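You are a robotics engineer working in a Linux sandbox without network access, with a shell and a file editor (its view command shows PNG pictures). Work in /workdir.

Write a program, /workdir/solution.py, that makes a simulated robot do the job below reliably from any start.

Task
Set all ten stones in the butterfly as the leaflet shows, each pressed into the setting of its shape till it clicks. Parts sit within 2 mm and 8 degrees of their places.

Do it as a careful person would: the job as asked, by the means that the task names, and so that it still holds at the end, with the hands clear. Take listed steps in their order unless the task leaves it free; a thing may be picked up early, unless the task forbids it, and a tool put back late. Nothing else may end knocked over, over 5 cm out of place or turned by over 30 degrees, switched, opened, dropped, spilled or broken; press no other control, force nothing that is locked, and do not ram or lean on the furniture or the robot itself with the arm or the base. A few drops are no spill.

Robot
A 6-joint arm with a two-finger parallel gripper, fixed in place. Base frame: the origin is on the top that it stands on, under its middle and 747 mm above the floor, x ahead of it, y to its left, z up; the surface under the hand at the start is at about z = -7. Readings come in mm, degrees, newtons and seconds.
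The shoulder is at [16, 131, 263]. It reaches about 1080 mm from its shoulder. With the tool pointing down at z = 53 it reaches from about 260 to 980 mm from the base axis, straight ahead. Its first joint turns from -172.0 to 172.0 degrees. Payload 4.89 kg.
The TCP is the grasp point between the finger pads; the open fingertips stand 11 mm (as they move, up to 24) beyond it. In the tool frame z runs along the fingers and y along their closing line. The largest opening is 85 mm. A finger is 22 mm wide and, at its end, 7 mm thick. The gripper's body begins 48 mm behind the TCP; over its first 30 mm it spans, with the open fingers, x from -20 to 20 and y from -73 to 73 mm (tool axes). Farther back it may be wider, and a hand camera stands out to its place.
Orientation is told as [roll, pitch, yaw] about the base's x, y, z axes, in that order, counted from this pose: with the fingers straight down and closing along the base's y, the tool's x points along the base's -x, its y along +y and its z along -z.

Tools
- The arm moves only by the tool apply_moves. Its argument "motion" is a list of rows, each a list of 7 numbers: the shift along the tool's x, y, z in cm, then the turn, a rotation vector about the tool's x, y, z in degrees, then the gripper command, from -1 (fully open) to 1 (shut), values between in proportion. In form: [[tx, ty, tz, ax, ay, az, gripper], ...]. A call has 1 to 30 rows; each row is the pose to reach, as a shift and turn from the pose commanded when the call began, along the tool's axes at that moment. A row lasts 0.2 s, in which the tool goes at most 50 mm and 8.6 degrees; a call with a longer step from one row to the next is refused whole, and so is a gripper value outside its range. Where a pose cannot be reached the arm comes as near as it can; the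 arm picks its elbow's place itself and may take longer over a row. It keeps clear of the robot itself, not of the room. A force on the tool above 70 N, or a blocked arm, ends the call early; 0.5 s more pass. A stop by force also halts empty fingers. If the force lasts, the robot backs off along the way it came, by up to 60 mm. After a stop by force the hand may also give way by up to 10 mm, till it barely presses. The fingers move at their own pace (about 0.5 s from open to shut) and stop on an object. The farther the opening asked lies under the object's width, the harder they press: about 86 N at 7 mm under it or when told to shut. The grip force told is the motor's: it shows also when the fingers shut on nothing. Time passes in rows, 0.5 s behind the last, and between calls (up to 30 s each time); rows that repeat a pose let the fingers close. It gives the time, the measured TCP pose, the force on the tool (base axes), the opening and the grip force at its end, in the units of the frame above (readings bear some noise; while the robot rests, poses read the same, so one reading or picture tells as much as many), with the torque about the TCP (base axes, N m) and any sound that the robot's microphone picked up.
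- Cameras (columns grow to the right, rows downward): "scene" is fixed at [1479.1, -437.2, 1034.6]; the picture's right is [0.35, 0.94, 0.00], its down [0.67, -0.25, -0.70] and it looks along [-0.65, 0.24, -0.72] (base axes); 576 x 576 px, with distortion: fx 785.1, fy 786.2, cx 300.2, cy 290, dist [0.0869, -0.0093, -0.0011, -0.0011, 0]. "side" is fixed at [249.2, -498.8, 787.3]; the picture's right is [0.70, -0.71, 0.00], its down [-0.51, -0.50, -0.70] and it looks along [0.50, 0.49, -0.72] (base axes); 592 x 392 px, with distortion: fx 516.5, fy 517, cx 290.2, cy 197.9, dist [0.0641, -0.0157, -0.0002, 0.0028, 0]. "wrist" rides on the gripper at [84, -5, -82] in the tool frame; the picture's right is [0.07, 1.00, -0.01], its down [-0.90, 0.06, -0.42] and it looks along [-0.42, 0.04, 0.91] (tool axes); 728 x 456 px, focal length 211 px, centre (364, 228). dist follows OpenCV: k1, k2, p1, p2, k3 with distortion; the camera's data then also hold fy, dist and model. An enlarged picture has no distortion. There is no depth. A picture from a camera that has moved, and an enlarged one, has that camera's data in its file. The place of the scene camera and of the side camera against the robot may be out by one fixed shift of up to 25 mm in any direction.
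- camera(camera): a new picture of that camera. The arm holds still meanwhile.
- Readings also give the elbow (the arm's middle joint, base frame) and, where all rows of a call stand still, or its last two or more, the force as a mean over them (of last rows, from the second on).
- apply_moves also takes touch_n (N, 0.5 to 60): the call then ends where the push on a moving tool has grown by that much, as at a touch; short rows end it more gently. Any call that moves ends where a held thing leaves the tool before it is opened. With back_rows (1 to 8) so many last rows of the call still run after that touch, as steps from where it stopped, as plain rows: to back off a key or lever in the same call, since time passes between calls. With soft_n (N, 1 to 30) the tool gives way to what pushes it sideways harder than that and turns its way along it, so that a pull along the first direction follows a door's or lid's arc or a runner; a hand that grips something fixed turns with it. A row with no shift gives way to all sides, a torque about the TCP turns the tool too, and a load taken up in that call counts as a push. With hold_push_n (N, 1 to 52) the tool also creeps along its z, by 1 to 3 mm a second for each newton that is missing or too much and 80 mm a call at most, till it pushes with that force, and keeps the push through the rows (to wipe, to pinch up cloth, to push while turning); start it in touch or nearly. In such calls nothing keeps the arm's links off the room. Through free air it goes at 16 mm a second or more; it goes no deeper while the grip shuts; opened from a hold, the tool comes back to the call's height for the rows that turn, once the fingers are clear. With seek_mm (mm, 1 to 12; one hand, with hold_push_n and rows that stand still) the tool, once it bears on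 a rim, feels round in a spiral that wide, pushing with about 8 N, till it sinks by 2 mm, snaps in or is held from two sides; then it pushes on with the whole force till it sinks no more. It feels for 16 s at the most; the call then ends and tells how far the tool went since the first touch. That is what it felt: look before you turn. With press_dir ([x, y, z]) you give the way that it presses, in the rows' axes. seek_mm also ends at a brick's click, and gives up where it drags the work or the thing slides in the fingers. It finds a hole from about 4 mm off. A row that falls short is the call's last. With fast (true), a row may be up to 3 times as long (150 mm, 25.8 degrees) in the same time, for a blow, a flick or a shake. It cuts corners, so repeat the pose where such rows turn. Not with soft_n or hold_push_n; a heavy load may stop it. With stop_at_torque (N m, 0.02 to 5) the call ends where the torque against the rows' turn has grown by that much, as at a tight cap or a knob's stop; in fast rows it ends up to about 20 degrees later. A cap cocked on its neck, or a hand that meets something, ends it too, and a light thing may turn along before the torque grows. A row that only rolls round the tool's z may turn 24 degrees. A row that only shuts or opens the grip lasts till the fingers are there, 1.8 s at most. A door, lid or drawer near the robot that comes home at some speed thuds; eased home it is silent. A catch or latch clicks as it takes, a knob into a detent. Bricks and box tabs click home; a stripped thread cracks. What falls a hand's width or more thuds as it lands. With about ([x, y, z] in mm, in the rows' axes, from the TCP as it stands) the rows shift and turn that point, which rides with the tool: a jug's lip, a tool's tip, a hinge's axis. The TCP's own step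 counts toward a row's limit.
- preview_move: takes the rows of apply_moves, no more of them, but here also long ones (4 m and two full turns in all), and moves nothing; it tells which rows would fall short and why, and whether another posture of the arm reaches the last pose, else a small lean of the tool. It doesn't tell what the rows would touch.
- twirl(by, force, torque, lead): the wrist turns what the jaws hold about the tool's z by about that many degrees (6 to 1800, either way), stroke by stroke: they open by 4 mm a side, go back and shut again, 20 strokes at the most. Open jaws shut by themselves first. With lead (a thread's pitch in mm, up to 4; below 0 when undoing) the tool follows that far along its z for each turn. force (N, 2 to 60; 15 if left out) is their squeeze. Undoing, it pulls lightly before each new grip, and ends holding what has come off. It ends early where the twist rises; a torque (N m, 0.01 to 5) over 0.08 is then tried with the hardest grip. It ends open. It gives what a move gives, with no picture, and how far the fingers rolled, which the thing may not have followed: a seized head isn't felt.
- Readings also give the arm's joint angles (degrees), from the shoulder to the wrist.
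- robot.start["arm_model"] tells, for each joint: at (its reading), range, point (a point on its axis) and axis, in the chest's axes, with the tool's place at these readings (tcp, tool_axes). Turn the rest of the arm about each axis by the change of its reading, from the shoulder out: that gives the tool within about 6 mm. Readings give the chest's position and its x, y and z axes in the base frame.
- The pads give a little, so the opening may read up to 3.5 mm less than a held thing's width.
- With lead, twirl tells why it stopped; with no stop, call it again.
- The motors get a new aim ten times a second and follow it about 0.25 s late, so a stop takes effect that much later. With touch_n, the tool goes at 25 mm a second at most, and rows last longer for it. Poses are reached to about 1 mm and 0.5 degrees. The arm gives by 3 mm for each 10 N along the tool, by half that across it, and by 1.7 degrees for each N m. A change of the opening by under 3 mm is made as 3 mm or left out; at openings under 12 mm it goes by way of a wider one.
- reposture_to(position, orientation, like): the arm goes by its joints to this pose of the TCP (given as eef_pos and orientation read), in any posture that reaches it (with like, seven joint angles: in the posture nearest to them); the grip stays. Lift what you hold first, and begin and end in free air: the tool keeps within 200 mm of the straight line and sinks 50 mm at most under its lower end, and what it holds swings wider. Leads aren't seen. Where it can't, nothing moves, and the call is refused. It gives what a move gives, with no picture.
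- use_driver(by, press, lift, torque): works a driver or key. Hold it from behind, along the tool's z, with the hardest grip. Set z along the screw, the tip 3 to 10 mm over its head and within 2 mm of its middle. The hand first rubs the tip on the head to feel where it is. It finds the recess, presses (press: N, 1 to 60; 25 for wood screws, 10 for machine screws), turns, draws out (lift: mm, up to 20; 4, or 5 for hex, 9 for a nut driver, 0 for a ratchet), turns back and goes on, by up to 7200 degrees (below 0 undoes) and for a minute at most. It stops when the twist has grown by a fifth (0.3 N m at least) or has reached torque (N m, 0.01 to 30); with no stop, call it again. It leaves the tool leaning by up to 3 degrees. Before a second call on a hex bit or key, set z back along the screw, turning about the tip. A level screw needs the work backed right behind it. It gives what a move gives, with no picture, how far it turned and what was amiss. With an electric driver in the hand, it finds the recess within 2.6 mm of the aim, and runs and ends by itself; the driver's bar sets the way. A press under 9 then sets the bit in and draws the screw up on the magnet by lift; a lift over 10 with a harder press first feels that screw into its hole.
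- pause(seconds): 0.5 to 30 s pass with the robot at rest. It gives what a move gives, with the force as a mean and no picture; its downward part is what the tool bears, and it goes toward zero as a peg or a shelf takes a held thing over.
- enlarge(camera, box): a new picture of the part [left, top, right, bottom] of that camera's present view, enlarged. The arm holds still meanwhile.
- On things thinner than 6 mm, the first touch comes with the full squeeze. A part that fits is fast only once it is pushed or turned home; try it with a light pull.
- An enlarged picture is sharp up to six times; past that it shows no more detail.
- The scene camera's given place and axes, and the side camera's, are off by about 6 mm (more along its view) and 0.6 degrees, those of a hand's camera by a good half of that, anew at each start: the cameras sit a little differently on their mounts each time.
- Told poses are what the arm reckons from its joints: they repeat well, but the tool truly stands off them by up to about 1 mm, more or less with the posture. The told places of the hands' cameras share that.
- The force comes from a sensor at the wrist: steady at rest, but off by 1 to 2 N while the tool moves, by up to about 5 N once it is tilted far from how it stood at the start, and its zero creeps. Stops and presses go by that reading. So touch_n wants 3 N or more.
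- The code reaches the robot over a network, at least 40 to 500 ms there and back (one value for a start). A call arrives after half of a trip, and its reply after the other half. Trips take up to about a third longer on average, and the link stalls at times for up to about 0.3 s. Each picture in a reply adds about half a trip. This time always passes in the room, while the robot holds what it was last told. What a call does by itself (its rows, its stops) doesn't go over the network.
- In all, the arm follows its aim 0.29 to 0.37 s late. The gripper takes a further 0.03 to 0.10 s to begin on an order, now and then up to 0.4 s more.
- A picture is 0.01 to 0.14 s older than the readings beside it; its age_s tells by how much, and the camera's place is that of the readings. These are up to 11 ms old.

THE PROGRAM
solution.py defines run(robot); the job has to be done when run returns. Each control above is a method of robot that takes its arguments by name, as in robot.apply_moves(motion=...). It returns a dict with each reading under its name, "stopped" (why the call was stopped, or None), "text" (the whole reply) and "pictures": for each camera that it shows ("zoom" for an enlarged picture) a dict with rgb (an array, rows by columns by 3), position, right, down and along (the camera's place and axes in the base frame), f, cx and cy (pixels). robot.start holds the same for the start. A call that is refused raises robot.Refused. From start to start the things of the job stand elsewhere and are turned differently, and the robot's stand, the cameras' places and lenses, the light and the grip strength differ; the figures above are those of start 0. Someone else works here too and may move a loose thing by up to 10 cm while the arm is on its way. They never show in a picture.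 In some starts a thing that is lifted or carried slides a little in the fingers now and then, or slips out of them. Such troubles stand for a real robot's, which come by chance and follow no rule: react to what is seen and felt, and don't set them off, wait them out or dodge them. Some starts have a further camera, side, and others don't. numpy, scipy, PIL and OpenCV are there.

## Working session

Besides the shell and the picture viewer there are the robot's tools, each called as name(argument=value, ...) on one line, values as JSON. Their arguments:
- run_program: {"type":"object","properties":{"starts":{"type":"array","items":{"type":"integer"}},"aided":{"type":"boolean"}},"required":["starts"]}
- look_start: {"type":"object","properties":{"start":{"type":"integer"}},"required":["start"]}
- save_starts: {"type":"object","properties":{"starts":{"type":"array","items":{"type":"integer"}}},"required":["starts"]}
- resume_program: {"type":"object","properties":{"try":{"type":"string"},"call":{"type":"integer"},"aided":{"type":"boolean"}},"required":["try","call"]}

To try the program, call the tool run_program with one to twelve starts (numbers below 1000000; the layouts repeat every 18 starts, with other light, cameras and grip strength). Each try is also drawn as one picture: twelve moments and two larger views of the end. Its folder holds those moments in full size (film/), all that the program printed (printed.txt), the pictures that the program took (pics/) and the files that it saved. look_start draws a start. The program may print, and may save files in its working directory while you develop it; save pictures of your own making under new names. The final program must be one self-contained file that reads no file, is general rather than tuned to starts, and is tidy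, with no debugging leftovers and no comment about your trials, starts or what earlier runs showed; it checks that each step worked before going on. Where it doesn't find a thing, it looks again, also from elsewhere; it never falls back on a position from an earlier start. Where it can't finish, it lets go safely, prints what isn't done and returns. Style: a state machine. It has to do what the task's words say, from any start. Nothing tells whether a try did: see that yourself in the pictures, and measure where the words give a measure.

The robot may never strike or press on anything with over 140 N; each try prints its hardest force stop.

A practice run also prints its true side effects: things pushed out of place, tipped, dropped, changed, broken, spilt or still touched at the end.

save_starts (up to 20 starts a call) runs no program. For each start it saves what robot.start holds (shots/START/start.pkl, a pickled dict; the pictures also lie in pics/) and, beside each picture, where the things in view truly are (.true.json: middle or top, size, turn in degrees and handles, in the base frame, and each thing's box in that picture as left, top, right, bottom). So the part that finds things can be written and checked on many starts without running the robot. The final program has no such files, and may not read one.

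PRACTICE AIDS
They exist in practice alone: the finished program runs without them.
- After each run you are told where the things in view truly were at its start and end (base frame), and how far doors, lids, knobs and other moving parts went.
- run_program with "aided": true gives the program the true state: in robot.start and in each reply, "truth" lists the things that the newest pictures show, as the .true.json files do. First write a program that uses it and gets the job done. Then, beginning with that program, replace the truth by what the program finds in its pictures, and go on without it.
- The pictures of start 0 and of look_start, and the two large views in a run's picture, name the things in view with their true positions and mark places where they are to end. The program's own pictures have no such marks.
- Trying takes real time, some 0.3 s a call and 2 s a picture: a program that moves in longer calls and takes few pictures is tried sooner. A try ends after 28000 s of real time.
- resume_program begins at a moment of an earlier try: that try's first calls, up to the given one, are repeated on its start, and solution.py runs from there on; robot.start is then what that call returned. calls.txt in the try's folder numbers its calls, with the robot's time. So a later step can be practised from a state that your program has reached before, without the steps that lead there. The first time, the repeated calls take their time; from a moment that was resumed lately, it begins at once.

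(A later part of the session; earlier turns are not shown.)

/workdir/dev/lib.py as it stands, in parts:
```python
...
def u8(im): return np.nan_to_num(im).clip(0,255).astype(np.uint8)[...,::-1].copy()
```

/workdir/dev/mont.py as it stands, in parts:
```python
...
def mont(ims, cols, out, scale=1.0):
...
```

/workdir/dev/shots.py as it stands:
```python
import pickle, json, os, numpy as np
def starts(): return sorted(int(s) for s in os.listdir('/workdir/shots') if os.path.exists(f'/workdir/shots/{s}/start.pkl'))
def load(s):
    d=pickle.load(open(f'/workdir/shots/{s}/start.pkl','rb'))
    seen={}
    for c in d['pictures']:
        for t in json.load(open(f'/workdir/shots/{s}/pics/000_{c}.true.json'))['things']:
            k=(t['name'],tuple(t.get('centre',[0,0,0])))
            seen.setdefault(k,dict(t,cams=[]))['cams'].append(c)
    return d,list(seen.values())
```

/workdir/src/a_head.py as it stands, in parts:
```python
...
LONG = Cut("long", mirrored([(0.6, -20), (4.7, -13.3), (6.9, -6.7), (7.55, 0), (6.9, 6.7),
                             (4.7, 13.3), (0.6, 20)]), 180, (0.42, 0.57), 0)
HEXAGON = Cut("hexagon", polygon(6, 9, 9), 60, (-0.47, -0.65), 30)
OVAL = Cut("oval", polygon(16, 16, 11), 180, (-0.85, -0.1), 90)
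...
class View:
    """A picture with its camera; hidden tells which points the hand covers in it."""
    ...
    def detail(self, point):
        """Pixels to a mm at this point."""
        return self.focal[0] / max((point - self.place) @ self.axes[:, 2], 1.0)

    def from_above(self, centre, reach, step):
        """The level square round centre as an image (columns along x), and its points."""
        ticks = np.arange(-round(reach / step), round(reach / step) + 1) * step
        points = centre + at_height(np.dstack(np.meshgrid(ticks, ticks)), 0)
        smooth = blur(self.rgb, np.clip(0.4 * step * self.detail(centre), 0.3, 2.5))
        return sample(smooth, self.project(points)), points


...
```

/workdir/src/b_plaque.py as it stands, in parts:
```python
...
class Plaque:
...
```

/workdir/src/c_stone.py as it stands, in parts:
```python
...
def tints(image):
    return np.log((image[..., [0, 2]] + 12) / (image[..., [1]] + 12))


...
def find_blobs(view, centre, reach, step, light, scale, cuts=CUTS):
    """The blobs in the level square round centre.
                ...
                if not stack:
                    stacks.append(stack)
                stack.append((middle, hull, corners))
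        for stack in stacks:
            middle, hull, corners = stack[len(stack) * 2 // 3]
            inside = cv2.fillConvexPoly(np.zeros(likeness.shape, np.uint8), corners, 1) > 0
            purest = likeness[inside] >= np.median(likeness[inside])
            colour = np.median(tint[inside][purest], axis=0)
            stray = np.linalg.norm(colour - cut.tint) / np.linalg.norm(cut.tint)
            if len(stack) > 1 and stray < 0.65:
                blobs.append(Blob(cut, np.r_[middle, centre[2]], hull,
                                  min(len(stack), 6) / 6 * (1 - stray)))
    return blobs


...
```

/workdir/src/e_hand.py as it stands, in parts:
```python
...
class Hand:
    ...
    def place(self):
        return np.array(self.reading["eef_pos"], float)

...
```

```bash
cd /workdir && cat src/f_job.py dev/hook.py dev/build.sh dev/lib.py
```

```text
# ---------------------------------------------------------------- the job

HIGH = 350.0                # the TCP's height for looking round
CRUISE = 64.0               # over the table: a held stone passes over those that are set
GRIP_HEIGHT = 5.2           # of the fingertips on a stone: under its girdle, over a setting's rim
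PLAY = 9.0                  # by which the fingers open wider than a stone
BARE_SPOT = (0.0, -63.0)    # on the plaque's board
TRIES = 8                   # for one stone

# Where the camera looks from: ahead of the plaque's middle, to its left, and the wrist's swing.
STATIONS = ((130, -60, 90), (-180, -60, 90), (-180, 20, -90), (130, 20, -90))
MORE_STATIONS = ((0, 0, 0), (250, 60, 0), (0, -200, 0), (-250, -180, 0), (-300, 80, 0))


class Job:
    """The state machine. Each state does one step, checks it, and gives the next state."""

    def __init__(self, robot):
        self.robot, self.hand = robot, Hand(robot)
        self.todo = [(cut, seat) for cut, seats in STEPS for seat in seats]
        self.done = []
        self.plaque = self.table = self.light = None
        self.room = np.zeros((0, 3))    # points on the things that stand round the work
        self.blobs = []                 # the loose stones
        self.stone = None               # the one to be set, where it lies
        self.held = None                # the one in the fingers, in the tool's frame
        self.setbacks = 0

    def run(self):
        state = self.find_plaque
        while state is not None:
            try:
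                state = state()
            except (Trouble, self.robot.Refused) as trouble:
                print(f"{state.__name__}: {trouble}")
                self.setbacks += 1
                state = self.recover if self.setbacks < TRIES else None
        self.withdraw()

    # ------------------------------------------------------------ getting about

    def travel(self, place, yaw, pace=45.0):
        """Goes to a pose by the lowest way that keeps the hand clear of the room."""
        hand = self.hand
        floor = HIGH if self.table is None else self.table + CRUISE
        lowest = min(max(floor, min(hand.aim[2], place[2])), HIGH)
        begin, end = np.r_[hand.aim, hand.yaw], np.r_[place, yaw]

        def is_clear(a, b):
            count = int(np.linalg.norm(b - a) / 10) + 2
            return all(clearance(self.room, pose[:3], hand_axes(pose[3]), 35) > 14
                       for pose in np.linspace(a, b, count))

        def routes():
            for z in np.r_[np.arange(lowest, HIGH, 20), HIGH]:
                a, b = (np.r_[pose[:2], max(pose[2], z), pose[3]] for pose in (begin, end))
                yield from ([a, b], [a, np.r_[b[:3], a[3]], b], [a, np.r_[a[:3], b[3]], b])

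        for route in routes():
            if all(map(is_clear, route, route[1:])):
                break
        for pose in route + [end]:
            if np.abs(pose - np.r_[hand.aim, hand.yaw]).max() > 1:
                hand.go(pose[:3], pose[3], pace=pace)

    def cramping(self, place, yaw, opening):
        """A cost that grows as things stand closer to the hand at this pose."""
        axes, plaque = hand_axes(yaw), self.plaque
        tall = self.room[:, 2] > self.table + 25
        edge = np.linspace(-1, 1, 60)
        edge = np.vstack([np.column_stack(np.broadcast_arrays(*side))
                          for side in ((edge, 1), (edge, -1), (1, edge), (-1, edge))])
        low = [self.room[~tall], plaque.point(edge * PLAQUE_HALF, BOARD_TOP)]
        low += [at_height(blob.hull, blob.place[2] + 3) for blob in self.blobs
                if apart(blob.place, place) > 10]
        return (np.exp(-clearance(self.room[tall], place, axes, opening) / 8) * 3
                + np.exp(-clearance(np.vstack(low), place, axes, opening) / 4))

    def look_down(self, point, span, height, aside=0.0):
        """A picture of a point from above, with the TCP at least this far over the table."""
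        hand = self.hand
        yaws = sorted(wrist_yaws(point, hand.yaw, 30), key=lambda yaw: abs(yaw - hand.yaw))
        poses = [(hand.eye_over(point - spin(yaw) @ [aside, 0, 0], yaw, z), yaw)
                 for z in np.r_[np.arange(self.table + height, HIGH, 60), HIGH] for yaw in yaws]
        for place, yaw in poses:
            if (abs(yaw - easy_yaw(place)) < WRIST_SWING
                    and apart(place + hand_axes(yaw) @ hand.eye, point) < aside + 40
                    and clearance(self.room, place, hand_axes(yaw), 35) > 25):
                break
        else:
            yaw = easy_yaw(point)
            place = hand.eye_over(point, yaw, HIGH)
        self.travel(place, yaw)
        hand.settle()
        return hand.look(point, span)

    # ------------------------------------------------------------ keeping track

    def follow_plaque(self, view):
        """Updates the plaque's pose from a picture; tells whether it was found there."""
        plaque, share = fit_plaque([view], self.plaque, (3, 1.5, 1.0))
        if share < 0.7:
            plaque, _ = spot_plaque(view, self.plaque.place, 280, 3, self.plaque.scale)
            plaque, share = fit_plaque([view], plaque, (9, 5, 2.5, 1.5, 1.0))
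        found = share >= 0.7 and abs(plaque.table - self.table) < 3
        if found:
            self.plaque = plaque
        return found

    def check_plaque(self):
        """Looks at the plaque from where the hand is or, failing that, from above."""
        self.hand.settle()
        below = at_height(self.hand.place + self.hand.axes @ [35, 0, 0], self.plaque.place[2])
        if not (self.follow_plaque(self.hand.look(below, 170))
                or self.follow_plaque(self.look_down(self.plaque.place, 460, 220, 60))):
            raise Trouble("the plaque is out of sight")

    def loose_blobs(self, view, centre, reach, step, cuts=CUTS):
        """The blobs in a picture, but for the stones that are set."""
        plaque, found = self.plaque, []
        for on_plaque, height in ((False, GIRDLE), (True, GOLD_TOP + GIRDLE)):
            level = at_height(centre, self.table + height * plaque.scale)
            found += [blob for blob in find_blobs(view, level, reach, step, self.light,
                                                  plaque.scale, cuts)
                      if (plaque.beyond(blob.place) < 0) == on_plaque and blob.merit > 0.25
                      and not any(cut is blob.cut and apart(plaque.point(seat), blob.place) < 10
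                                  for cut, seat in self.done)]
        return found

    def in_fingers(self):
        """Where the held stone is now."""
        return replace(self.held, place=self.hand.place + self.hand.axes @ self.held.place,
                       axes=self.hand.axes @ self.held.axes)

    def check_held(self):
        """Looks at how the stone sits in the fingers."""
        hand, stone = self.hand, self.in_fingers()
        if hand.width < 8:
            raise Trouble("the stone has left the fingers")
        view = hand.look(stone.place, 58)
        across = hand.axes[:, 1]
        along = unit(np.cross(stone.place - view.place, across))
        freedoms = np.array([[*along, 0, 0, 0], [*across, 0, 0, 0], [0, 0, 0, *5 * UP]])
        guesses = [stone.moved(freedoms[0] * shift) for shift in (0, -1.5, 1.5, -3, 3)]
        stone, sharpness = fit_stone(view, guesses, freedoms)
        self.held = replace(stone, place=(stone.place - hand.place) @ hand.axes,
                            axes=hand.axes.T @ stone.axes)
        return sharpness

    def seat_poses(self, held):
        """The hand's poses that put a stone, held so, home in its setting."""
        cut, seat = self.todo[0]
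        home = self.plaque.point(seat, GOLD_TOP + GIRDLE)
        yaw = self.plaque.yaw - bearing(FINGERS_DOWN @ held.axes[:, 0])
        return [(home - hand_axes(yaw) @ held.place, yaw)
                for yaw in wrist_yaws(home, yaw, cut.period)]

    def seat_cost(self, place, yaw, from_yaw):
        eye = place + hand_axes(yaw) @ self.hand.eye
        return (self.cramping(place, yaw, 30) + abs(yaw - from_yaw) / 3000
                + apart(eye, self.plaque.place) / 1500)

    # ------------------------------------------------------------ states: getting to know the bench

    def find_plaque(self):
        hand = self.hand
        hand.go(within_reach(at_height(hand.aim, HIGH), 10))
        hints = [spot_plaque(View(self.robot.camera(camera=name)["pictures"][name]),
                             10 * UP, 1050, 6) for name in self.robot.start["pictures"]]
        places = [plaque.place for plaque, _ in sorted(hints, key=lambda hint: -hint[1])]
        places += [PIVOT + spin(easy_yaw(hand.place) + swing) @ [550, 0, 10]
                   for swing in (0, -35, 35, -70)]
        for place in places:
            for _ in range(2):
                yaw = easy_yaw(place)
                self.travel(hand.eye_over(place - spin(yaw) @ [50, 0, 0], yaw, HIGH), yaw)
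                hand.settle()
                view = hand.look(place, 460)
                plaque, match = spot_plaque(view, place, 330, 3)
                plaque, share = fit_plaque([view], plaque, (10, 6, 3, 1.5))
                if match > 0.45 and share > 0.8 and apart(plaque.place, place) < 70:
                    self.plaque, self.light = plaque, light_colour(view, plaque)
                    return self.calibrate
                if match < 0.45:
                    break
                place = at_height(plaque.place, place[2])
        raise Trouble("the plaque is not to be seen")

    def calibrate(self):
        """Finds the kit's size and the camera's mount, from views all round the plaque."""
        hand, plaque, views = self.hand, self.plaque, []
        easy = easy_yaw(plaque.place)
        hand.opening = SHUT
        for ahead, z, swing in ((60, 300, 0), (-100, 260, 0), (0, 220, -110), (0, 120, -110),
                                (0, 120, 0), (0, 120, 110), (0, 220, 110)):
            hand.go(at_height(plaque.place + spin(easy) @ [ahead, 0, 0], z), easy + swing)
            hand.settle()
            views.append(hand.look(plaque.place, 250))
            plaque, share = fit_plaque(views, plaque, (10, 5, 2.5, 1.5), calibrate=True)
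            if fit_plaque(views[-1:], plaque, (1.5,))[1] < 0.6:
                raise Trouble("the plaque is not where it was")
        self.plaque, share = fit_plaque(views, plaque, (5, 2.5, 1.2, 1.0), calibrate=True)
        if share < 0.75:
            raise Trouble("the views of the plaque disagree")
        hand.mount = views[0].mount
        return self.feel_height

    def feel_height(self):
        """Touches the plaque, to tie the heights that the camera sees to the fingertips."""
        hand, plaque = self.hand, self.plaque
        yaw = min(wrist_yaws(plaque.place, plaque.yaw - 90, 30),
                  key=lambda yaw: abs(wrap(yaw - plaque.yaw + 90)))
        spot = plaque.point(BARE_SPOT, BOARD_TOP) + finger_length(SHUT) * UP
        hand.go(hand.aim, yaw)
        hand.go(spot + 55 * UP)
        if hand.move(spot - 30 * UP, pace=2.0, touch=4):
            raise Trouble("the fingers met nothing")
        hand.go(hand.aim + 3 * UP)
        hand.move(hand.aim - 6 * UP, pace=0.4, touch=4)
        hand.settle()
        board = hand.place[2] - finger_length(SHUT)
        hand.go(hand.aim + 40 * UP)
        hand.settle()
        seen, share = fit_plaque([hand.look(plaque.place, 200)], plaque, (3, 1.5, 1.0))
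        if share < 0.7 or apart(seen.place, plaque.place) > 4:
            raise Trouble("the plaque is not where it was")
        rise = board - seen.point(BARE_SPOT, BOARD_TOP)[2]
        hand.mount = hand.mount + np.r_[rise * (hand.axes @ hand.eye_axes)[2], 0, 0, 0]
        self.plaque = replace(seen, place=seen.place + rise * UP)
        self.table = self.plaque.table
        return self.survey

    def survey(self):
        """Maps the loose stones and the things that stand round them."""
        hand, middle = self.hand, self.plaque.place
        frame = spin(bearing(middle - PIVOT))
        sightings, room = [], []
        for number, (ahead, left, swing) in enumerate(STATIONS + MORE_STATIONS, 1):
            spot = middle + frame @ [ahead, left, 0]
            yaw = easy_yaw(spot) + swing
            centre, views = hand.eye_over(spot, yaw, HIGH, spare=50), []
            for offset in [(0, 0), *polygon(4, 40, 40)]:
                self.travel(centre + frame @ at_height(offset, 0), yaw)
                hand.settle()
                views.append(hand.look(at_height(hand.place + hand.axes @ hand.eye, 0), 560))
            room.append(raised_points(views, self.table))
            tall = room[-1][room[-1][:, 2] > self.table + 25]
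            tall = tall[self.plaque.beyond(tall) > 10]
            for view in views:
                covered = KDTree(view.project(tall))
                sightings += [blob for blob in self.loose_blobs(view, view.place, 400, 1.0)
                              if len(covered.query_ball_point(view.project(blob.place), 6)) < 3]
            self.blobs = [blob for blob in merged(sightings) if blob.merit > 1]
            wanted = Counter(cut for cut, _ in self.todo)
            if number >= len(STATIONS) and not wanted - Counter(b.cut for b in self.blobs):
                break
        points = np.vstack(room)
        other = self.plaque.beyond(points) > 12
        for blob in self.blobs:
            other &= ((KDTree(blob.hull).query(points[:, :2])[0] > 14)
                      | (points[:, 2] > self.table + 25))
        self.room = thinned(points[other])
        return self.locate

    # ------------------------------------------------------------ states: setting one stone

    def locate(self):
        """Looks closely at a stone of the cut that comes next."""
        cut, scale = self.todo[0][0], self.plaque.scale
        blob = next((blob for blob in self.blobs if blob.cut is cut), None)
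        if blob is None:
            raise Trouble(f"no {cut.name} stone is to be seen")
        self.blobs.remove(blob)
        self.hand.opening = cut.width * scale + PLAY
        view = self.look_down(blob.place, 75, 110, aside=35)
        near = merged(self.loose_blobs(view, blob.place, 36, 0.25, [cut]))
        if not near:
            raise Trouble(f"the {cut.name} stone is not where it was")
        blob = min(near, key=lambda other: apart(other.place, blob.place))
        self.blobs.insert(0, blob)
        guess, overlap = upright_match(blob, scale)
        guesses = [guess.moved(np.r_[0, 0, 0, 0, 0, twist]) for twist in (0, -7.5, 7.5)]
        self.stone, sharpness = fit_stone(view, guesses, ON_A_TOP)
        self.debug = overlap, sharpness
        return self.grasp

    def grasp(self):
        hand, stone, cut = self.hand, self.stone, self.stone.cut
        width = cut.width * stone.scale
        place = stone.point(cut.waist, GRIP_HEIGHT) + finger_length(width) * UP

        def held_at(place, axes):
            return replace(stone, place=(stone.place - place) @ axes, axes=axes.T @ stone.axes)

        def cost(yaw):
            seats = self.seat_poses(held_at(place, hand_axes(yaw)))
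            return (self.cramping(place, yaw, hand.opening) + abs(yaw - hand.yaw) / 5000
                    + min([self.seat_cost(*pose, yaw) for pose in seats] + [1.5]))

        yaw = min(wrist_yaws(place, stone.yaw + cut.closing - 90, min(cut.period, 180)), key=cost)
        self.travel(place + 35 * UP, yaw)
        for height in (18, 0):
            hand.go(place + height * UP, yaw, pace=4, touch=5)
            hand.settle()
            seen, sharpness = fit_stone(hand.look(stone.place, 58), [stone], ON_A_TOP)
            if sharpness < 1.3 or apart(seen.place, stone.place) > 2:
                raise Trouble(f"the {cut.name} stone is not where it was")
        if abs(hand.place[2] - place[2]) > 0.5:
            hand.go(place + UP)
            hand.go(place)
        hand.grip(SHUT)
        if abs(hand.width - width) > 1.5:
            hand.grip(width + PLAY)
            raise Trouble("the fingers missed the stone")
        self.held = held_at(hand.place, hand.axes)
        self.check_held()
        return self.carry

    def carry(self):
        hand = self.hand
        poses = self.seat_poses(self.held)
        if not poses:
            return self.put_down
        place, yaw = min(poses, key=lambda pose: self.seat_cost(*pose, hand.yaw))
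        before = self.plaque
        self.travel(at_height(place, self.table + CRUISE), yaw, pace=20)
        self.check_plaque()
        moved = apart(before.place, self.plaque.place) + abs(wrap(before.yaw - self.plaque.yaw))
        return self.carry if moved > 4 or apart(hand.place, place) > 4 else self.align

    def align(self):
        """Brings the stone just over the rim of its setting."""
        hand = self.hand
        hover = (RIM_TOP - GOLD_TOP + 2.5) * UP
        for _ in range(5):
            self.check_held()
            place, yaw = min(self.seat_poses(self.held), key=lambda pose: abs(pose[1] - hand.yaw),
                             default=(hand.place, np.inf))
            if apart(place, hand.place) > 10 or abs(yaw - hand.yaw) > 15:
                return self.carry
            if (apart(place, hand.place) < 0.45 and abs(yaw - hand.yaw) < 1.5
                    and hand.place[2] < place[2] + 10):
                break
            hand.go(place + hover + UP * (hand.aim[2] < place[2] + hover[2] + 0.5), yaw,
                    pace=4, touch=5)
            self.check_plaque()
        return self.press

    def press(self):
        """Lowers the stone into its setting and presses till it clicks."""
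        hand, clicks = self.hand, self.hand.clicks
        home = self.plaque.point(self.todo[0][1], GOLD_TOP + GIRDLE)

        def short_by():
            return self.in_fingers().place[2] - home[2]

        hand.push(5)
        if short_by() > 2.3 and hand.clicks == clicks:
            hand.push(20, seek_mm=3)
        for force in (15, 25, 38, 50):
            if short_by() < 2.3 and hand.clicks == clicks:
                hand.push(force)
        hand.push(1)
        if hand.clicks > clicks and short_by() < 2.3:
            return self.release
        raise Trouble("the stone did not click home")

    def release(self):
        hand = self.hand
        self.let_go()
        self.done.append(self.todo.pop(0))
        self.blobs = [blob for blob in self.blobs if apart(blob.place, self.stone.place) > 10]
        self.setbacks = 0
        hand.go(at_height(hand.aim, self.table + CRUISE), pace=15)
        return self.locate if self.todo else None

    # ------------------------------------------------------------ states: when things go wrong

    def let_go(self):
        self.hand.grip(self.hand.width + 7)
        self.held = None

    def put_down(self):
        raise Trouble("not yet")

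    def recover(self):
        hand = self.hand
        if self.table is None:
            return self.find_plaque
        hand.go(at_height(hand.aim, max(hand.aim[2], self.table + CRUISE)), pace=10)
        if self.held is not None and hand.width > 8:
            return self.carry
        self.held = None
        self.check_plaque()
        return self.survey

    def withdraw(self):
        self.hand.move(at_height(self.hand.aim, max(self.hand.aim[2], 200)))
        for cut, seat in self.todo:
            print(f"Not done: the {cut.name} stone at {seat}.")


def run(robot):
    Job(robot).run()


# ---- dev hooks
import pickle as _pk, time as _tm
_LOG = open('dev.txt', 'w'); _PICS = []; _NOW = ['']
def _p(*a): print(*a, file=_LOG, flush=True)
def _r(x, n=1): return np.round(np.asarray(x, float), n).tolist()
class _Rec:
    def __init__(s, robot): s._r = robot; s.start = robot.start; s.Refused = robot.Refused; s.truth = robot.start.get('truth'); s.n = 0
    def __getattr__(s, name):
        f = getattr(s._r, name)
        def call(**kw):
            s.n += 1; r = f(**kw)
            if r.get('truth'): s.truth = r['truth']
            if name == 'apply_moves':
                extra = [l for l in r['text'].split('\n') if not l.startswith(('elbow', 'chest', 'joint', 'clock', 'eef', 'orient', 'wrist_f', 'mean f', 'ft_t', 'gripper_'))]
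                if extra or 'hold_push_n' in kw: _p('    #%d' % s.n, {k: v for k, v in kw.items() if k != 'motion'}, r['eef_pos'], r['wrist_force'], r['gripper_width'], ' | '.join(extra)[:200])
            return r
        return call
def _wrap(cls, name, after):
    f = getattr(cls, name) if cls else globals()[name]
    def g(*a, **k):
        r = f(*a, **k); after(r, *a, **k); return r
    g.__name__ = name
    if cls: setattr(cls, name, g)
    else: globals()[name] = g
def _true(name, place):
    T = [t for t in _J.robot.truth or [] if name in t['name']]
    if not T: return ''
    t = min(T, key=lambda t: apart(t['centre'], place)); return 'TRUE %s %s tilt %s' % (t['centre'], t['yaw'], t['tilt'])
def _state(name):
    f = getattr(Job, name)
    def g(self):
        _NOW[0] = name
        _p('%s #%d t=%.0f real=%.0f' % (name.upper(), self.robot.n, self.hand.reading['clock'], _tm.time() - _T0), self.todo[0][0].name if self.todo else '', _r(self.hand.place), _r(self.hand.yaw), self.hand.width)
        try: return f(self)
        except Exception as e: _p('  !!', name, repr(e)); raise
    g.__name__ = name; setattr(Job, name, g)
for _n in 'find_plaque calibrate feel_height survey locate grasp carry align press release put_down recover press_top search right_stone inspect'.split():
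    if hasattr(Job, _n): _state(_n)
_wrap(None, 'fit_stone', lambda r, v, g, *a, **k: (_p('  fit #%d' % _J.robot.n, _r(r[0].place), 'yaw %.1f tilt %.1f sharp %.2f' % (r[0].yaw, r[0].tilt, r[1]), 'd', _r((r[0].place - g[0].place) @ _J.hand.axes), _r(wrap(r[0].yaw - g[0].yaw)), _true(r[0].cut.name, r[0].place)), _PICS.append(('fit', _J.robot.n, _NOW[0], r[0].cut.name, r[0].place, r[0].axes, r[0].scale, g[0].place, g[0].axes))))
_wrap(None, 'fit_plaque', lambda r, v, p, *a, **k: _NOW[0] == 'calibrate' and len(v) < 7 and r[1] > .8 or _p('  plaque #%d' % _J.robot.n, _r(r[0].place), 'yaw %.1f S %.3f share %.2f' % (r[0].yaw, r[0].scale, r[1]), _true('plaque', p.place)))
_wrap(None, 'upright_match', lambda r, b, *a: _p('  overlap %.2f merit %.2f' % (r[1], b.merit)))
_wrap(Job, 'survey', lambda r, j: _p('  blobs', [(b.cut.name, _r(b.place[:2], 0), _r(b.merit)) for b in j.blobs], len(j.room)))
_wrap(Job, 'feel_height', lambda r, j: _p('  table %.2f' % j.table, 'mount', _r(j.hand.mount, 2)))
_wrap(Hand, 'look', lambda r, h, *a: _PICS.append(('look', _J.robot.n, _NOW[0], h.place, h.axes, h.width, h.mount, _J.robot.truth)))
_wrap(Hand, 'grip', lambda r, h, o: _J.table is None or _p('  grip', _r(o), h.width, 'clear %.0f' % clearance(_J.room, h.place, h.axes, 30), 'swing %.0f' % h.reading['joint angles'][-1]))
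def run(robot):
    global _J, _T0
    _T0 = _tm.time(); _J = Job(_Rec(robot))
    try: _J.run()
    finally:
        _p('END real=%.0f' % (_tm.time() - _T0)); pl = _J.plaque
        _pk.dump(dict(pics=_PICS, room=_J.room, table=_J.table, light=_J.light, plaque=pl and (pl.place, pl.yaw, pl.scale)), open('dev.pkl', 'wb'))
#!/bin/bash
cd /workdir; cat src/*.py > solution.py; [ "$1" = final ] || cat dev/hook.py $1 >> solution.py; python3 -m py_compile solution.py
import sys, glob, pickle, time, os
sys.path.insert(0,'/workdir/dev')
for _f in sorted(glob.glob('/workdir/src/*.py')): exec(compile(open(_f).read(),_f,'exec'))
from mont import mont
import shots
def scanlog(s):
    f=sorted(glob.glob(f'/workdir/runs/01[4-7]_start{s}/log.pkl'))[-1]
    L=pickle.load(open(f,'rb')); T={}
    for t,k,r in L:
        for x in r.get('truth') or []: T[(x['name'],tuple(np.round(np.array(x['centre'])/5)))]=x
    V={}
    for t,k,r in L[1:]: V.setdefault(t,[]).append(View(list(r['pictures'].values())[0]))
    T=list(T.values()); p=[t for t in T if 'plaque' in t['name']][0]; S=p['size'][0]/220
    return V,T,Plaque(np.r_[p['centre'][:2],p['foot_top_z'][0]+16*S],p['yaw'],S)
def u8(im): return np.nan_to_num(im).clip(0,255).astype(np.uint8)[...,::-1].copy()
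```

```bash
cd /workdir && cat runs/018_start1/dev.txt; ls runs/018_start1 runs/018_start1/pics | head -80
```

```text
FIND_PLAQUE #0 t=0 real=0 long [591.1, 13.8, 285.7] 0.0 85.3
  plaque #7 [644.3, 57.3, 15.8] yaw 9.9 S 1.000 share 1.00 TRUE [642.0, 63.0, 6.0] 10.0 tilt 0
CALIBRATE #7 t=10 real=13 long [680.6, 45.5, 349.6] -8.2 85.3
  plaque #28 [641.9, 63.4, 11.6] yaw 10.0 S 1.007 share 1.00 TRUE [642.0, 63.0, 6.0] 10.0 tilt 0
  plaque #28 [641.8, 63.4, 11.6] yaw 10.0 S 1.007 share 0.99 TRUE [642.0, 63.0, 6.0] 10.0 tilt 0
FEEL_HEIGHT #28 t=40 real=33 long [641.8, 63.4, 219.6] 102.5 0.0
    #32 {'touch_n': 4} [653.1, 0.3, 34.0] [0.4, -0.3, 1.1] 0.0 stopped in row 8: the force on the tool changed by as much as was asked; the commanded pose now lies on the row's line, as far along as the tool got
    #34 {'touch_n': 4} [652.9, 0.6, 33.9] [0.1, -0.5, 0.5] 0.0 stopped in row 14: the force on the tool changed by as much as was asked; the commanded pose now lies on the row's line, as far along as the tool got
  plaque #38 [641.6, 63.1, 11.4] yaw 10.0 S 1.007 share 0.99 TRUE [642.0, 63.0, 6.0] 10.0 tilt 0
  table -4.24 mount [1.34, -2.36, -1.41, 0.09, 0.57, 0.09]
SURVEY #38 t=64 real=48 long [652.8, 0.6, 73.8] -79.7 0.0
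  blobs [('long', [767.0, -106.0], 16.9), ('oval', [814.0, 21.0], 16.2), ('drop', [460.0, 95.0], 14.6), ('drop', [715.0, -58.0], 14.4), ('oval', [498.0, -101.0], 13.9), ('square', [692.0, -119.0], 13.5), ('hexagon', [544.0, -133.0], 12.8), ('square', [798.0, 251.0], 11.2), ('round', [392.0, -24.0], 9.2), ('round', [511.0, -184.0], 7.1), ('hexagon', [568.0, 282.0], 1.1)] 4530
LOCATE #98 t=137 real=111 long [769.4, -20.0, 350.6] -92.9 0.0
  overlap 0.98 merit 0.69
  fit #101 [765.7, -106.9, 5.2] yaw 155.7 tilt 0.0 sharp 2.64 d [-0.0, -0.0, -0.0] -0.3 TRUE [766.0, -107.0, 3.0] -24.0 tilt 0
GRASP #101 t=143 real=114 long [765.8, -148.5, 106.1] -92.9 23.9
  fit #105 [765.8, -106.8, 5.2] yaw 155.8 tilt 0.0 sharp 2.45 d [0.2, 0.0, 0.0] 0.1 TRUE [766.0, -107.0, 3.0] -24.0 tilt 0
  fit #108 [765.5, -106.9, 5.2] yaw 155.7 tilt 0.0 sharp 2.81 d [-0.1, -0.2, -0.0] 0.1 TRUE [766.0, -107.0, 3.0] -24.0 tilt 0
  grip 0.0 15.1 clear 45 swing 95
  fit #110 [766.3, -107.3, 5.3] yaw 155.6 tilt 0.0 sharp 2.44 d [-0.0, 0.7, -0.0] -0.0 TRUE [766.0, -107.0, 3.0] -24.0 tilt 0
CARRY #110 t=153 real=121 long [766.1, -107.1, 25.7] -114.4 15.1
  plaque #114 [641.8, 63.3, 12.1] yaw 10.0 S 1.007 share 1.00 TRUE [642.0, 63.0, 6.0] 10.0 tilt 0
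ALIGN #114 t=159 real=126 long [642.0, 55.0, 59.6] -80.1 15.1
  fit #115 [642.0, 54.7, 39.3] yaw -169.8 tilt 0.3 sharp 2.65 d [-0.1, -0.2, -0.1] 0.1 TRUE [642.0, 55.0, 37.0] 10.0 tilt 0
  plaque #118 [641.9, 63.2, 12.1] yaw 10.0 S 1.007 share 1.00 TRUE [642.0, 63.0, 6.0] 10.0 tilt 0
  fit #119 [643.3, 55.2, 28.2] yaw -169.8 tilt 0.3 sharp 2.56 d [0.1, 0.1, 0.0] 0.0 TRUE [643.0, 56.0, 26.0] 10.0 tilt 0
PRESS #119 t=162 real=131 long [643.2, 55.4, 48.6] -80.1 15.1
    #120 {'hold_push_n': 5} [643.2, 55.6, 43.2] [0.4, -1.2, 4.9] 15.1 
    #121 {'hold_push_n': 15} [642.8, 55.3, 41.8] [-4.1, -0.6, 12.9] 15.1 heard: snap
    #122 {'hold_push_n': 1} [642.8, 55.3, 41.8] [-0.5, -0.8, 2.4] 15.1 
RELEASE #122 t=170 real=138 long [642.8, 55.3, 41.8] -80.0 15.1
  grip 22.1 21.6 clear 45 swing 72
LOCATE #124 t=172 real=139 hexagon [643.1, 55.2, 58.8] -80.0 21.6
  overlap 0.99 merit 0.39
  fit #127 [541.9, -135.0, 5.2] yaw 48.0 tilt 0.0 sharp 2.55 d [-0.0, -0.1, 0.0] -0.0 TRUE [542.0, -135.0, 3.0] -12.0 tilt 0
GRASP #127 t=176 real=142 hexagon [551.1, -174.1, 105.6] -80.0 24.7
  fit #131 [541.8, -134.5, 5.2] yaw 48.9 tilt 0.0 sharp 2.07 d [-0.5, -0.1, -0.0] 0.9 TRUE [542.0, -135.0, 3.0] -12.0 tilt 0
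  fit #134 [541.9, -134.1, 5.2] yaw 47.8 tilt 0.0 sharp 2.71 d [-0.9, -0.3, -0.0] -0.2 TRUE [542.0, -135.0, 3.0] -12.0 tilt 0
  grip 0.0 15.6 clear 45 swing -139
  fit #136 [541.6, -134.9, 5.4] yaw 48.3 tilt 0.0 sharp 2.25 d [-0.2, 0.2, -0.2] 0.3 TRUE [542.0, -135.0, 3.0] -12.0 tilt 0
CARRY #136 t=190 real=152 hexagon [541.5, -135.3, 24.9] 107.9 15.6
  plaque #140 [641.6, 63.5, 11.8] yaw 10.0 S 1.007 share 1.00 TRUE [642.0, 63.0, 6.0] 10.0 tilt 0
ALIGN #140 t=197 real=158 hexagon [635.7, 95.1, 59.4] 129.5 15.6
  fit #141 [635.5, 95.4, 40.0] yaw 70.8 tilt 0.4 sharp 2.27 d [-0.1, 0.1, -0.1] 0.6 TRUE [636.0, 95.0, 38.0] 10.0 tilt 0
  plaque #144 [641.6, 63.6, 11.8] yaw 10.0 S 1.007 share 1.00 TRUE [642.0, 63.0, 6.0] 10.0 tilt 0
  fit #145 [635.8, 95.4, 28.1] yaw 69.9 tilt 0.4 sharp 2.20 d [-0.1, 0.0, -0.0] -0.5 TRUE [636.0, 95.0, 26.0] 9.0 tilt 0
PRESS #145 t=200 real=163 hexagon [636.0, 95.1, 47.5] 129.0 15.6
    #146 {'hold_push_n': 5} [636.4, 95.2, 42.0] [-0.2, -0.7, 5.7] 15.6 
    #147 {'hold_push_n': 15} [636.1, 94.9, 41.0] [-3.5, -0.4, 13.5] 15.6 heard: snap
    #148 {'hold_push_n': 1} [636.1, 94.9, 41.1] [0.0, -0.5, 0.4] 15.6 
RELEASE #148 t=207 real=171 hexagon [636.1, 94.9, 41.1] 129.2 15.6
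  grip 22.6 22.9 clear 45 swing -133
LOCATE #150 t=210 real=172 oval [636.0, 95.0, 59.7] 129.2 22.9
  !! locate Trouble('the oval stone is not where it was')
RECOVER #153 t=213 real=174 oval [786.7, 51.7, 105.8] 129.2 31.7
  plaque #156 [641.7, 63.2, 12.0] yaw 10.2 S 1.007 share 0.97 TRUE [641.0, 64.0, 6.0] 10.0 tilt 0
SURVEY #156 t=215 real=176 oval [786.7, 51.7, 105.8] 129.2 31.7
  blobs [('oval', [813.0, 22.0], 16.2), ('drop', [460.0, 95.0], 14.6), ('drop', [716.0, -58.0], 14.4), ('oval', [498.0, -100.0], 14.0), ('square', [693.0, -119.0], 13.5), ('square', [798.0, 251.0], 11.1), ('round', [389.0, -25.0], 9.2), ('round', [511.0, -184.0], 7.0), ('hexagon', [716.0, 270.0], 1.1), ('hexagon', [673.0, 272.0], 1.1)] 4409
LOCATE #216 t=284 real=229 oval [770.8, -19.2, 350.0] -92.8 31.7
  !! locate Trouble('the oval stone is not where it was')
RECOVER #219 t=290 real=232 oval [811.2, -20.2, 105.9] -92.7 31.7
  plaque #222 [641.3, 63.1, 11.5] yaw 10.0 S 1.007 share 1.00 TRUE [641.0, 64.0, 6.0] 10.0 tilt 0
SURVEY #222 t=292 real=234 oval [811.2, -20.2, 105.9] -92.7 31.7
  blobs [('oval', [812.0, 21.0], 16.2), ('drop', [460.0, 95.0], 14.6), ('drop', [716.0, -58.0], 14.5), ('oval', [498.0, -101.0], 14.0), ('square', [693.0, -120.0], 13.5), ('square', [799.0, 251.0], 11.2), ('round', [392.0, -24.0], 9.2), ('round', [512.0, -184.0], 6.9), ('hexagon', [713.0, 266.0], 1.1), ('hexagon', [673.0, 272.0], 1.1)] 4435
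LOCATE #282 t=364 real=290 oval [769.8, -19.8, 349.9] -93.0 31.7
  !! locate Trouble('the oval stone is not where it was')
RECOVER #285 t=371 real=293 oval [811.4, -20.8, 105.2] -93.0 31.7
  plaque #288 [641.2, 62.8, 11.5] yaw 10.0 S 1.007 share 1.00 TRUE [641.0, 64.0, 6.0] 10.0 tilt 0
SURVEY #288 t=373 real=295 oval [811.4, -20.8, 105.1] -93.0 31.7
  blobs [('oval', [812.0, 22.0], 16.3), ('drop', [460.0, 95.0], 14.6), ('drop', [716.0, -58.0], 14.3), ('oval', [498.0, -101.0], 14.0), ('square', [693.0, -119.0], 13.5), ('square', [799.0, 251.0], 11.2), ('round', [392.0, -24.0], 9.1), ('round', [510.0, -184.0], 7.0), ('hexagon', [712.0, 266.0], 1.1), ('hexagon', [673.0, 272.0], 1.1)] 4409
LOCATE #348 t=446 real=350 oval [769.7, -19.9, 349.8] -93.0 31.7
  !! locate Trouble('the oval stone is not where it was')
RECOVER #351 t=452 real=353 oval [810.0, -20.7, 105.2] -93.0 31.7
  plaque #354 [641.4, 62.9, 11.5] yaw 10.1 S 1.007 share 1.00 TRUE [641.0, 64.0, 6.0] 10.0 tilt 0
SURVEY #354 t=454 real=355 oval [810.0, -20.7, 105.1] -93.0 31.7
  blobs [('oval', [815.0, 21.0], 16.2), ('drop', [460.0, 95.0], 14.6), ('drop', [716.0, -58.0], 14.2), ('oval', [498.0, -101.0], 14.0), ('square', [693.0, -119.0], 13.5), ('square', [799.0, 251.0], 11.2), ('round', [389.0, -25.0], 9.1), ('round', [511.0, -184.0], 7.1), ('hexagon', [716.0, 270.0], 1.1), ('hexagon', [673.0, 272.0], 1.1)] 4423
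LOCATE #414 t=526 real=410 oval [770.2, -20.5, 350.4] -92.9 31.7
  !! locate Trouble('the oval stone is not where it was')
RECOVER #417 t=532 real=413 oval [813.4, -21.9, 105.8] -92.9 31.7
  plaque #420 [641.6, 63.2, 11.9] yaw 9.9 S 1.007 share 0.97 TRUE [641.0, 64.0, 6.0] 10.0 tilt 0
SURVEY #420 t=534 real=415 oval [813.4, -21.9, 105.8] -92.9 31.7
  blobs [('oval', [813.0, 21.0], 16.2), ('drop', [460.0, 95.0], 14.6), ('drop', [715.0, -58.0], 14.2), ('oval', [498.0, -101.0], 14.0), ('square', [693.0, -119.0], 13.5), ('square', [798.0, 251.0], 11.2), ('round', [392.0, -24.0], 9.2), ('round', [511.0, -184.0], 7.1), ('hexagon', [673.0, 272.0], 1.1), ('hexagon', [713.0, 266.0], 1.1)] 4386
LOCATE #480 t=606 real=467 oval [770.1, -20.2, 349.8] -92.9 31.7
  !! locate Trouble('the oval stone is not where it was')
RECOVER #483 t=612 real=470 oval [810.8, -20.1, 105.4] -92.9 31.7
  plaque #486 [641.2, 62.9, 11.3] yaw 10.0 S 1.007 share 1.00 TRUE [641.0, 64.0, 6.0] 10.0 tilt 0
SURVEY #486 t=615 real=472 oval [810.8, -20.1, 105.3] -92.9 31.7
  blobs [('oval', [812.0, 22.0], 16.2), ('drop', [460.0, 95.0], 14.6), ('drop', [716.0, -58.0], 14.3), ('oval', [498.0, -101.0], 14.0), ('square', [693.0, -119.0], 13.6), ('square', [799.0, 251.0], 11.2), ('round', [389.0, -25.0], 9.2), ('round', [511.0, -185.0], 6.9), ('hexagon', [716.0, 271.0], 1.1), ('hexagon', [672.0, 272.0], 1.1)] 4404
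LOCATE #546 t=687 real=525 oval [769.9, -20.3, 349.9] -93.0 31.7
  !! locate Trouble('the oval stone is not where it was')
RECOVER #549 t=693 real=528 oval [810.7, -20.4, 105.6] -93.0 31.7
  plaque #552 [641.2, 63.0, 11.4] yaw 10.1 S 1.007 share 1.00 TRUE [641.0, 64.0, 6.0] 10.0 tilt 0
SURVEY #552 t=696 real=530 oval [810.7, -20.4, 105.6] -93.0 31.7
  blobs [('oval', [812.0, 21.0], 16.3), ('drop', [460.0, 94.0], 14.6), ('drop', [716.0, -58.0], 14.3), ('oval', [499.0, -101.0], 14.0), ('square', [692.0, -119.0], 13.5), ('square', [798.0, 251.0], 11.2), ('round', [389.0, -25.0], 9.1), ('round', [511.0, -184.0], 6.9), ('hexagon', [712.0, 266.0], 1.1), ('hexagon', [677.0, 268.0], 1.1)] 4468
LOCATE #612 t=768 real=583 oval [770.1, -20.1, 350.2] -93.0 31.7
  !! locate Trouble('the oval stone is not where it was')
END real=587
runs/018_start1:
calls.txt
dev.pkl
dev.txt
film
film.png
pics
printed.txt
solution.py

runs/018_start1/pics:
000_scene.json
000_scene.png
000_side.json
000_side.png
000_wrist.json
000_wrist.png
002_scene.json
002_scene.png
003_wrist.json
003_wrist.png
004_side.json
004_side.png
008_zoom.json
008_zoom.png
012_zoom.json
012_zoom.png
015_zoom.json
015_zoom.png
019_zoom.json
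019_zoom.png
022_zoom.json
022_zoom.png
026_zoom.json
026_zoom.png
030_zoom.json
030_zoom.png
033_zoom.json
033_zoom.png
046_zoom.json
046_zoom.png
050_zoom.json
050_zoom.png
053_zoom.json
053_zoom.png
057_zoom.json
057_zoom.png
060_zoom.json
060_zoom.png
064_zoom.json
064_zoom.png
068_zoom.json
068_zoom.png
071_zoom.json
071_zoom.png
075_zoom.json
075_zoom.png
078_zoom.json
078_zoom.png
082_zoom.json
082_zoom.png
086_zoom.json
086_zoom.png
089_zoom.json
089_zoom.png
093_zoom.json
093_zoom.png
096_zoom.json
096_zoom.png
099_zoom.json
099_zoom.png
103_zoom.json
103_zoom.png
106_zoom.json
106_zoom.png
109_zoom.json
109_zoom.png
113_zoom.json
113_zoom.png
116_zoom.json
```

```bash
cd /workdir && ls runs/018_start1/pics | grep png | sed -n 40,90p | tr '\n' ' '; sed -n 1,20p runs/018_start1/calls.txt; sed -n 148,158p runs/018_start1/calls.txt; cat runs/018_start1/pics/008_zoom.json; cat dev/mont.py; cat dev/shots.py
```

```text
135_zoom.png 136_zoom.png 139_zoom.png 140_zoom.png 149_zoom.png 154_zoom.png 157_zoom.png 159_zoom.png 164_zoom.png 165_zoom.png 168_zoom.png 169_zoom.png 178_zoom.png 182_zoom.png 185_zoom.png 188_zoom.png 191_zoom.png 195_zoom.png 198_zoom.png 201_zoom.png 205_zoom.png 208_zoom.png 211_zoom.png 214_zoom.png 218_zoom.png 221_zoom.png 224_zoom.png 227_zoom.png 230_zoom.png 234_zoom.png 237_zoom.png 240_zoom.png 243_zoom.png 246_zoom.png 250_zoom.png 253_zoom.png 256_zoom.png 259_zoom.png 263_zoom.png 266_zoom.png 269_zoom.png 272_zoom.png 275_zoom.png 279_zoom.png 282_zoom.png 285_zoom.png 288_zoom.png 292_zoom.png 295_zoom.png 298_zoom.png 301_zoom.png 1 1.2 s apply_moves
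2 1.4 s camera
3 3.4 s camera
4 5.4 s camera
5 8.7 s apply_moves
6 9.9 s pause
7 10.0 s enlarge
8 12.8 s apply_moves
9 14.0 s pause
10 14.2 s enlarge
11 15.9 s apply_moves
12 17.1 s pause
13 17.3 s enlarge
14 21.5 s apply_moves
15 22.6 s pause
16 22.8 s enlarge
17 24.4 s apply_moves
18 25.6 s pause
19 25.8 s enlarge
20 30.0 s apply_moves
148 207.4 s apply_moves
149 208.7 s apply_moves
150 209.9 s apply_moves
151 211.6 s apply_moves
152 212.8 s pause
153 212.9 s enlarge
154 214.1 s apply_moves
155 215.3 s pause
156 215.4 s enlarge
157 217.8 s apply_moves
158 218.9 s pause
{"position": [604.5, 55.1, 431.4], "right": [0.1065, 0.9927, 0.0571], "down": [0.9128, -0.1204, 0.3902], "along": [0.3942, 0.0105, -0.919], "f": 402.8, "cx": 390.0, "cy": 346.7, "age_s": 0.105}import sys, cv2, numpy as np
def mont(ims, cols, out, scale=1.0):
    h=max(i.shape[0] for i in ims); w=max(i.shape[1] for i in ims)
    rows=(len(ims)+cols-1)//cols
    m=np.zeros((rows*h,cols*w,3),np.uint8)
    for k,i in enumerate(ims):
        if i.ndim==2: i=np.dstack([i]*3)
        m[(k//cols)*h:(k//cols)*h+i.shape[0],(k%cols)*w:(k%cols)*w+i.shape[1]]=i
    if scale!=1: m=cv2.resize(m,None,fx=scale,fy=scale,interpolation=cv2.INTER_AREA if scale<1 else cv2.INTER_CUBIC)
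    cv2.imwrite(out,m)
if __name__=='__main__':
    mont([cv2.imread(f) for f in sys.argv[4:]], int(sys.argv[2]), sys.argv[1], float(sys.argv[3]))
import pickle, json, os, numpy as np
def starts(): return sorted(int(s) for s in os.listdir('/workdir/shots') if os.path.exists(f'/workdir/shots/{s}/start.pkl'))
def load(s):
    d=pickle.load(open(f'/workdir/shots/{s}/start.pkl','rb'))
    seen={}
    for c in d['pictures']:
        for t in json.load(open(f'/workdir/shots/{s}/pics/000_{c}.true.json'))['things']:
            k=(t['name'],tuple(t.get('centre',[0,0,0])))
            seen.setdefault(k,dict(t,cams=[]))['cams'].append(c)
    return d,list(seen.values())
```

```bash
cd /workdir && cat >> dev/lib.py <<'EOF'
import json
class Run:
    def __init__(s, name):
        s.dir=sorted(glob.glob(f'/workdir/runs/{name}*'))[-1] if not os.path.isdir(f'/workdir/runs/{name}') else f'/workdir/runs/{name}'
        s.d=pickle.load(open(s.dir+'/dev.pkl','rb'))
        files=sorted(glob.glob(s.dir+'/pics/*_zoom.png'), key=lambda f:int(os.path.basename(f).split('_')[0]))
        s.looks={r[1]:(r,f) for r,f in zip([r for r in s.d['pics'] if r[0]=='look'],files)}
        s.fits={r[1]:r for r in s.d['pics'] if r[0]=='fit'}
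        s.light=s.d['light']; s.table=s.d['table']; s.plaque=s.d['plaque'] and Plaque(*s.d['plaque'])
    def view(s,n):
        r,f=s.looks[n]; p=json.load(open(f[:-4]+'.json')); p['rgb']=cv2.imread(f)[...,::-1]
        return View(p,r[6])
    def truth(s,n): return s.looks[n][0][7]
    def state(s,n): return s.looks[n][0][2]
EOF
cat > /tmp/t.py <<'EOF'
exec(open('/workdir/dev/lib.py').read())
R=Run('018_start1')
print(len(R.looks))
ims=[u8(R.view(n).rgb) for n in (101,127,153,219) if n in R.looks]
mont(ims,2,'/tmp/m.png')
EOF
python3 /tmp/t.py
```

```text
200
```

View /tmp/m.png

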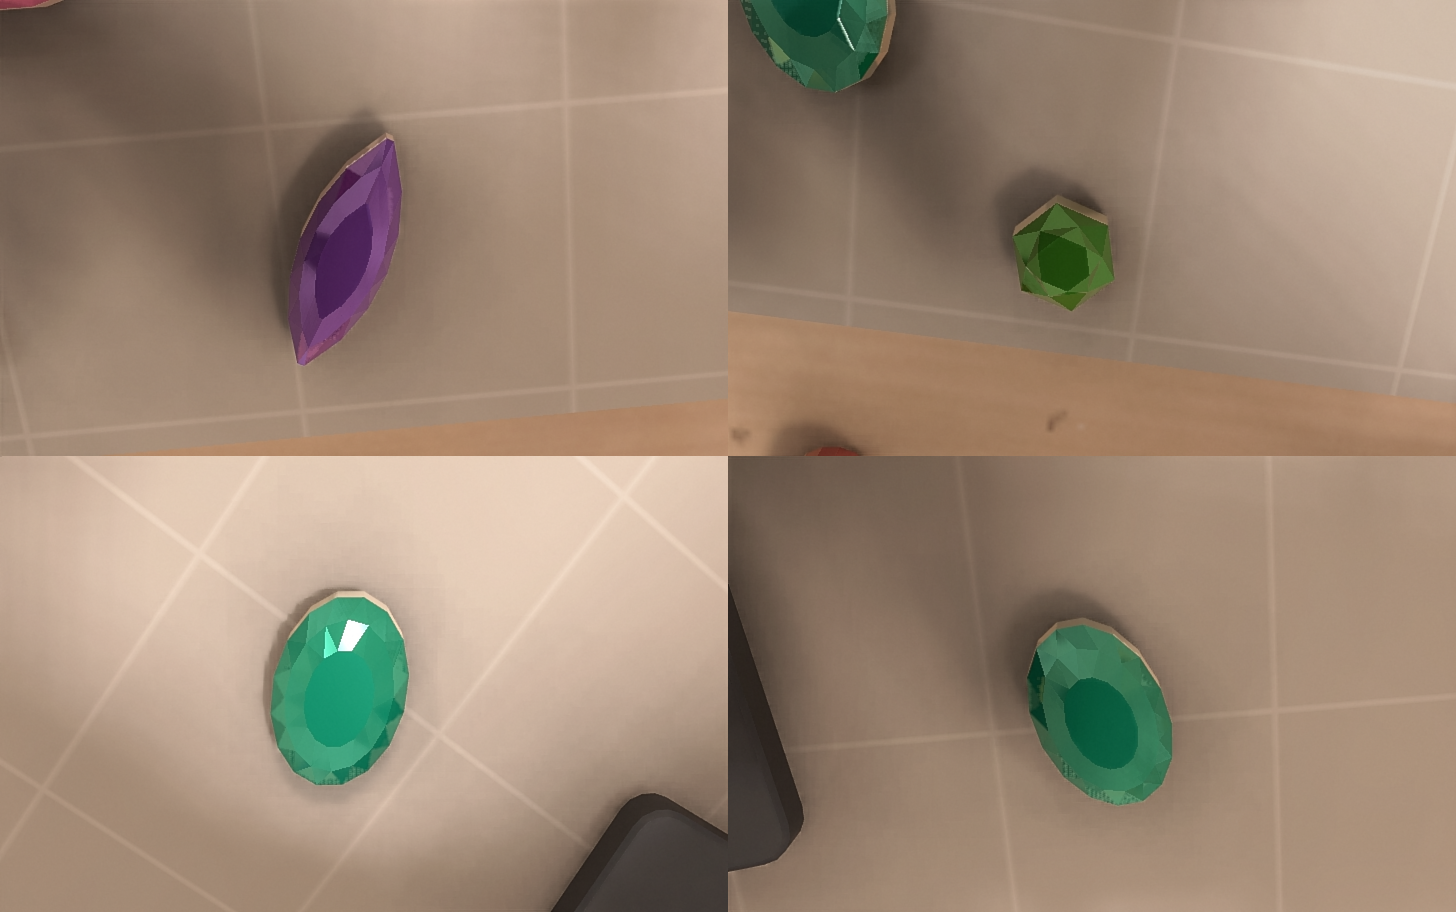

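```bash
cd /workdir && cat > /tmp/t.py <<'EOF'
exec(open('/workdir/dev/lib.py').read())
R=Run('018_start1')
print(R.light)
for n,cut,p in ((101,LONG,(766,-107)),(127,HEXAGON,(542,-135)),(153,OVAL,(812,21)),(219,OVAL,(812,21))):
    v=R.view(n); c=np.r_[p,5.2]
    image,points=v.from_above(c,36,.25)
    t=tints(np.nan_to_num(image/R.light))
    m=np.hypot(*(points[...,:2]-c[:2]).transpose(2,0,1))<6
    print(cut.name,cut.tint,np.percentile(t[m],[10,50,90],axis=0).round(2).tolist(), [(b.place.round(1),round(b.merit,2)) for b in find_blobs(v,c,36,.25,R.light,1.007,[cut])])
EOF
python3 /tmp/t.py
```

```text
[1.1205882 1.        0.9487092]
long (0.42, 0.57) [[0.35, 0.54], [0.53, 0.79], [0.54, 0.8]] [(array([ 765.8, -106.9,    5.2]), np.float64(0.69))]
hexagon (-0.47, -0.65) [[-0.72, -1.22], [-0.64, -1.09], [-0.36, -0.62]] [(array([ 542. , -135. ,    5.2]), np.float64(0.39))]
oval (-0.85, -0.1) [[-1.61, -0.23], [-1.5, -0.22], [-1.07, -0.21]] []
oval (-0.85, -0.1) [[-1.7, -0.31], [-1.57, -0.3], [-0.69, -0.26]] []
```

```bash
cd /workdir && cat dev/t_blob.py; python3 - <<'EOF'
import re
p='/workdir/src/c_stone.py'
s=open(p).read()
s=s.replace("""            stray = np.linalg.norm(colour - cut.tint) / np.linalg.norm(cut.tint)
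""","""            richness = np.linalg.norm(colour) / np.linalg.norm(cut.tint)
            colour = colour / np.clip(richness, 1, 1 + 0.3 * view.detail(centre))
            stray = np.linalg.norm(colour - cut.tint) / np.linalg.norm(cut.tint)
""")
open(p,'w').write(s)
EOF
time python3 dev/t_blob.py | tail -30
```

```text
from lib import *
D=pickle.load(open('col.pkl','rb')); false=[]; miss=[]
for s in range(18,36):
    V,T,P=scanlog(s); m,p,wb,_=D[s]
    for k in V:
        for v in V[k]: v.remount(m)
    light=light_colour(V['plq'][0],p); ST=[t for t in T if 'stone' in t['name']]; got=[[] for t in ST]; nf=0; t0=time.time()
    for k in range(5):
        v=V['st%d'%k][0]; pts=raised_points(V['st%d'%k],p.table); pts=pts[pts[:,2]>p.table+28]; px=v.project(pts)
        bl=find_blobs(v,at_height(v.place,p.table+9),420,1,light,p.scale)
        for b in bl:
            raised=(np.linalg.norm(px-v.project(b.place),axis=1)<6).sum()
            hit=[i for i,t in enumerate(ST) if apart(t['centre'],b.place)<8 and t['name'].startswith(b.cut.name)]
            if raised>2: 
                if hit: print('  raised stone',s,k,b.cut.name,raised)
                continue
            if hit: got[hit[0]].append((k,b.merit))
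            else:
                im=u8(v.from_above(b.place,30,.6)[0]); cv2.putText(im,'%d %s %.1f'%(s,b.cut.name[:3],b.merit),(1,10),0,.4,(255,255,255)); false.append(im); nf+=1
        for t,g in zip(ST,got):
            c=at_height(t['centre'],p.table+9)
            if (np.abs(v.project(c)-v.size/2)<v.size/2-15).all() and k not in [a for a,_ in g]:
                im=u8(v.from_above(c,30,.6)[0]); cv2.putText(im,'M%d %s'%(s,t['name'][:3]),(1,10),0,.4,(0,255,255)); miss.append(im)
    print(s,nf,' '.join('%s%d:%.1f'%(t['name'][:2],len(g),max([0]+[a for _,a in g])) for t,g in zip(ST,got)),round(time.time()-t0),flush=True)
mont((miss+false)[:140],14,'m1.png')Traceback (most recent call last):
  File "/workdir/dev/t_blob.py", line 2, in <module>
    D=pickle.load(open('col.pkl','rb')); false=[]; miss=[]
                  ~~~~^^^^^^^^^^^^^^^^
FileNotFoundError: [Errno 2] No such file or directory: 'col.pkl'

real	0m0.472s
user	0m0.624s
sys	0m0.043s
```

```bash
cd /workdir && dev/build.sh
```

```text
(no output)
```

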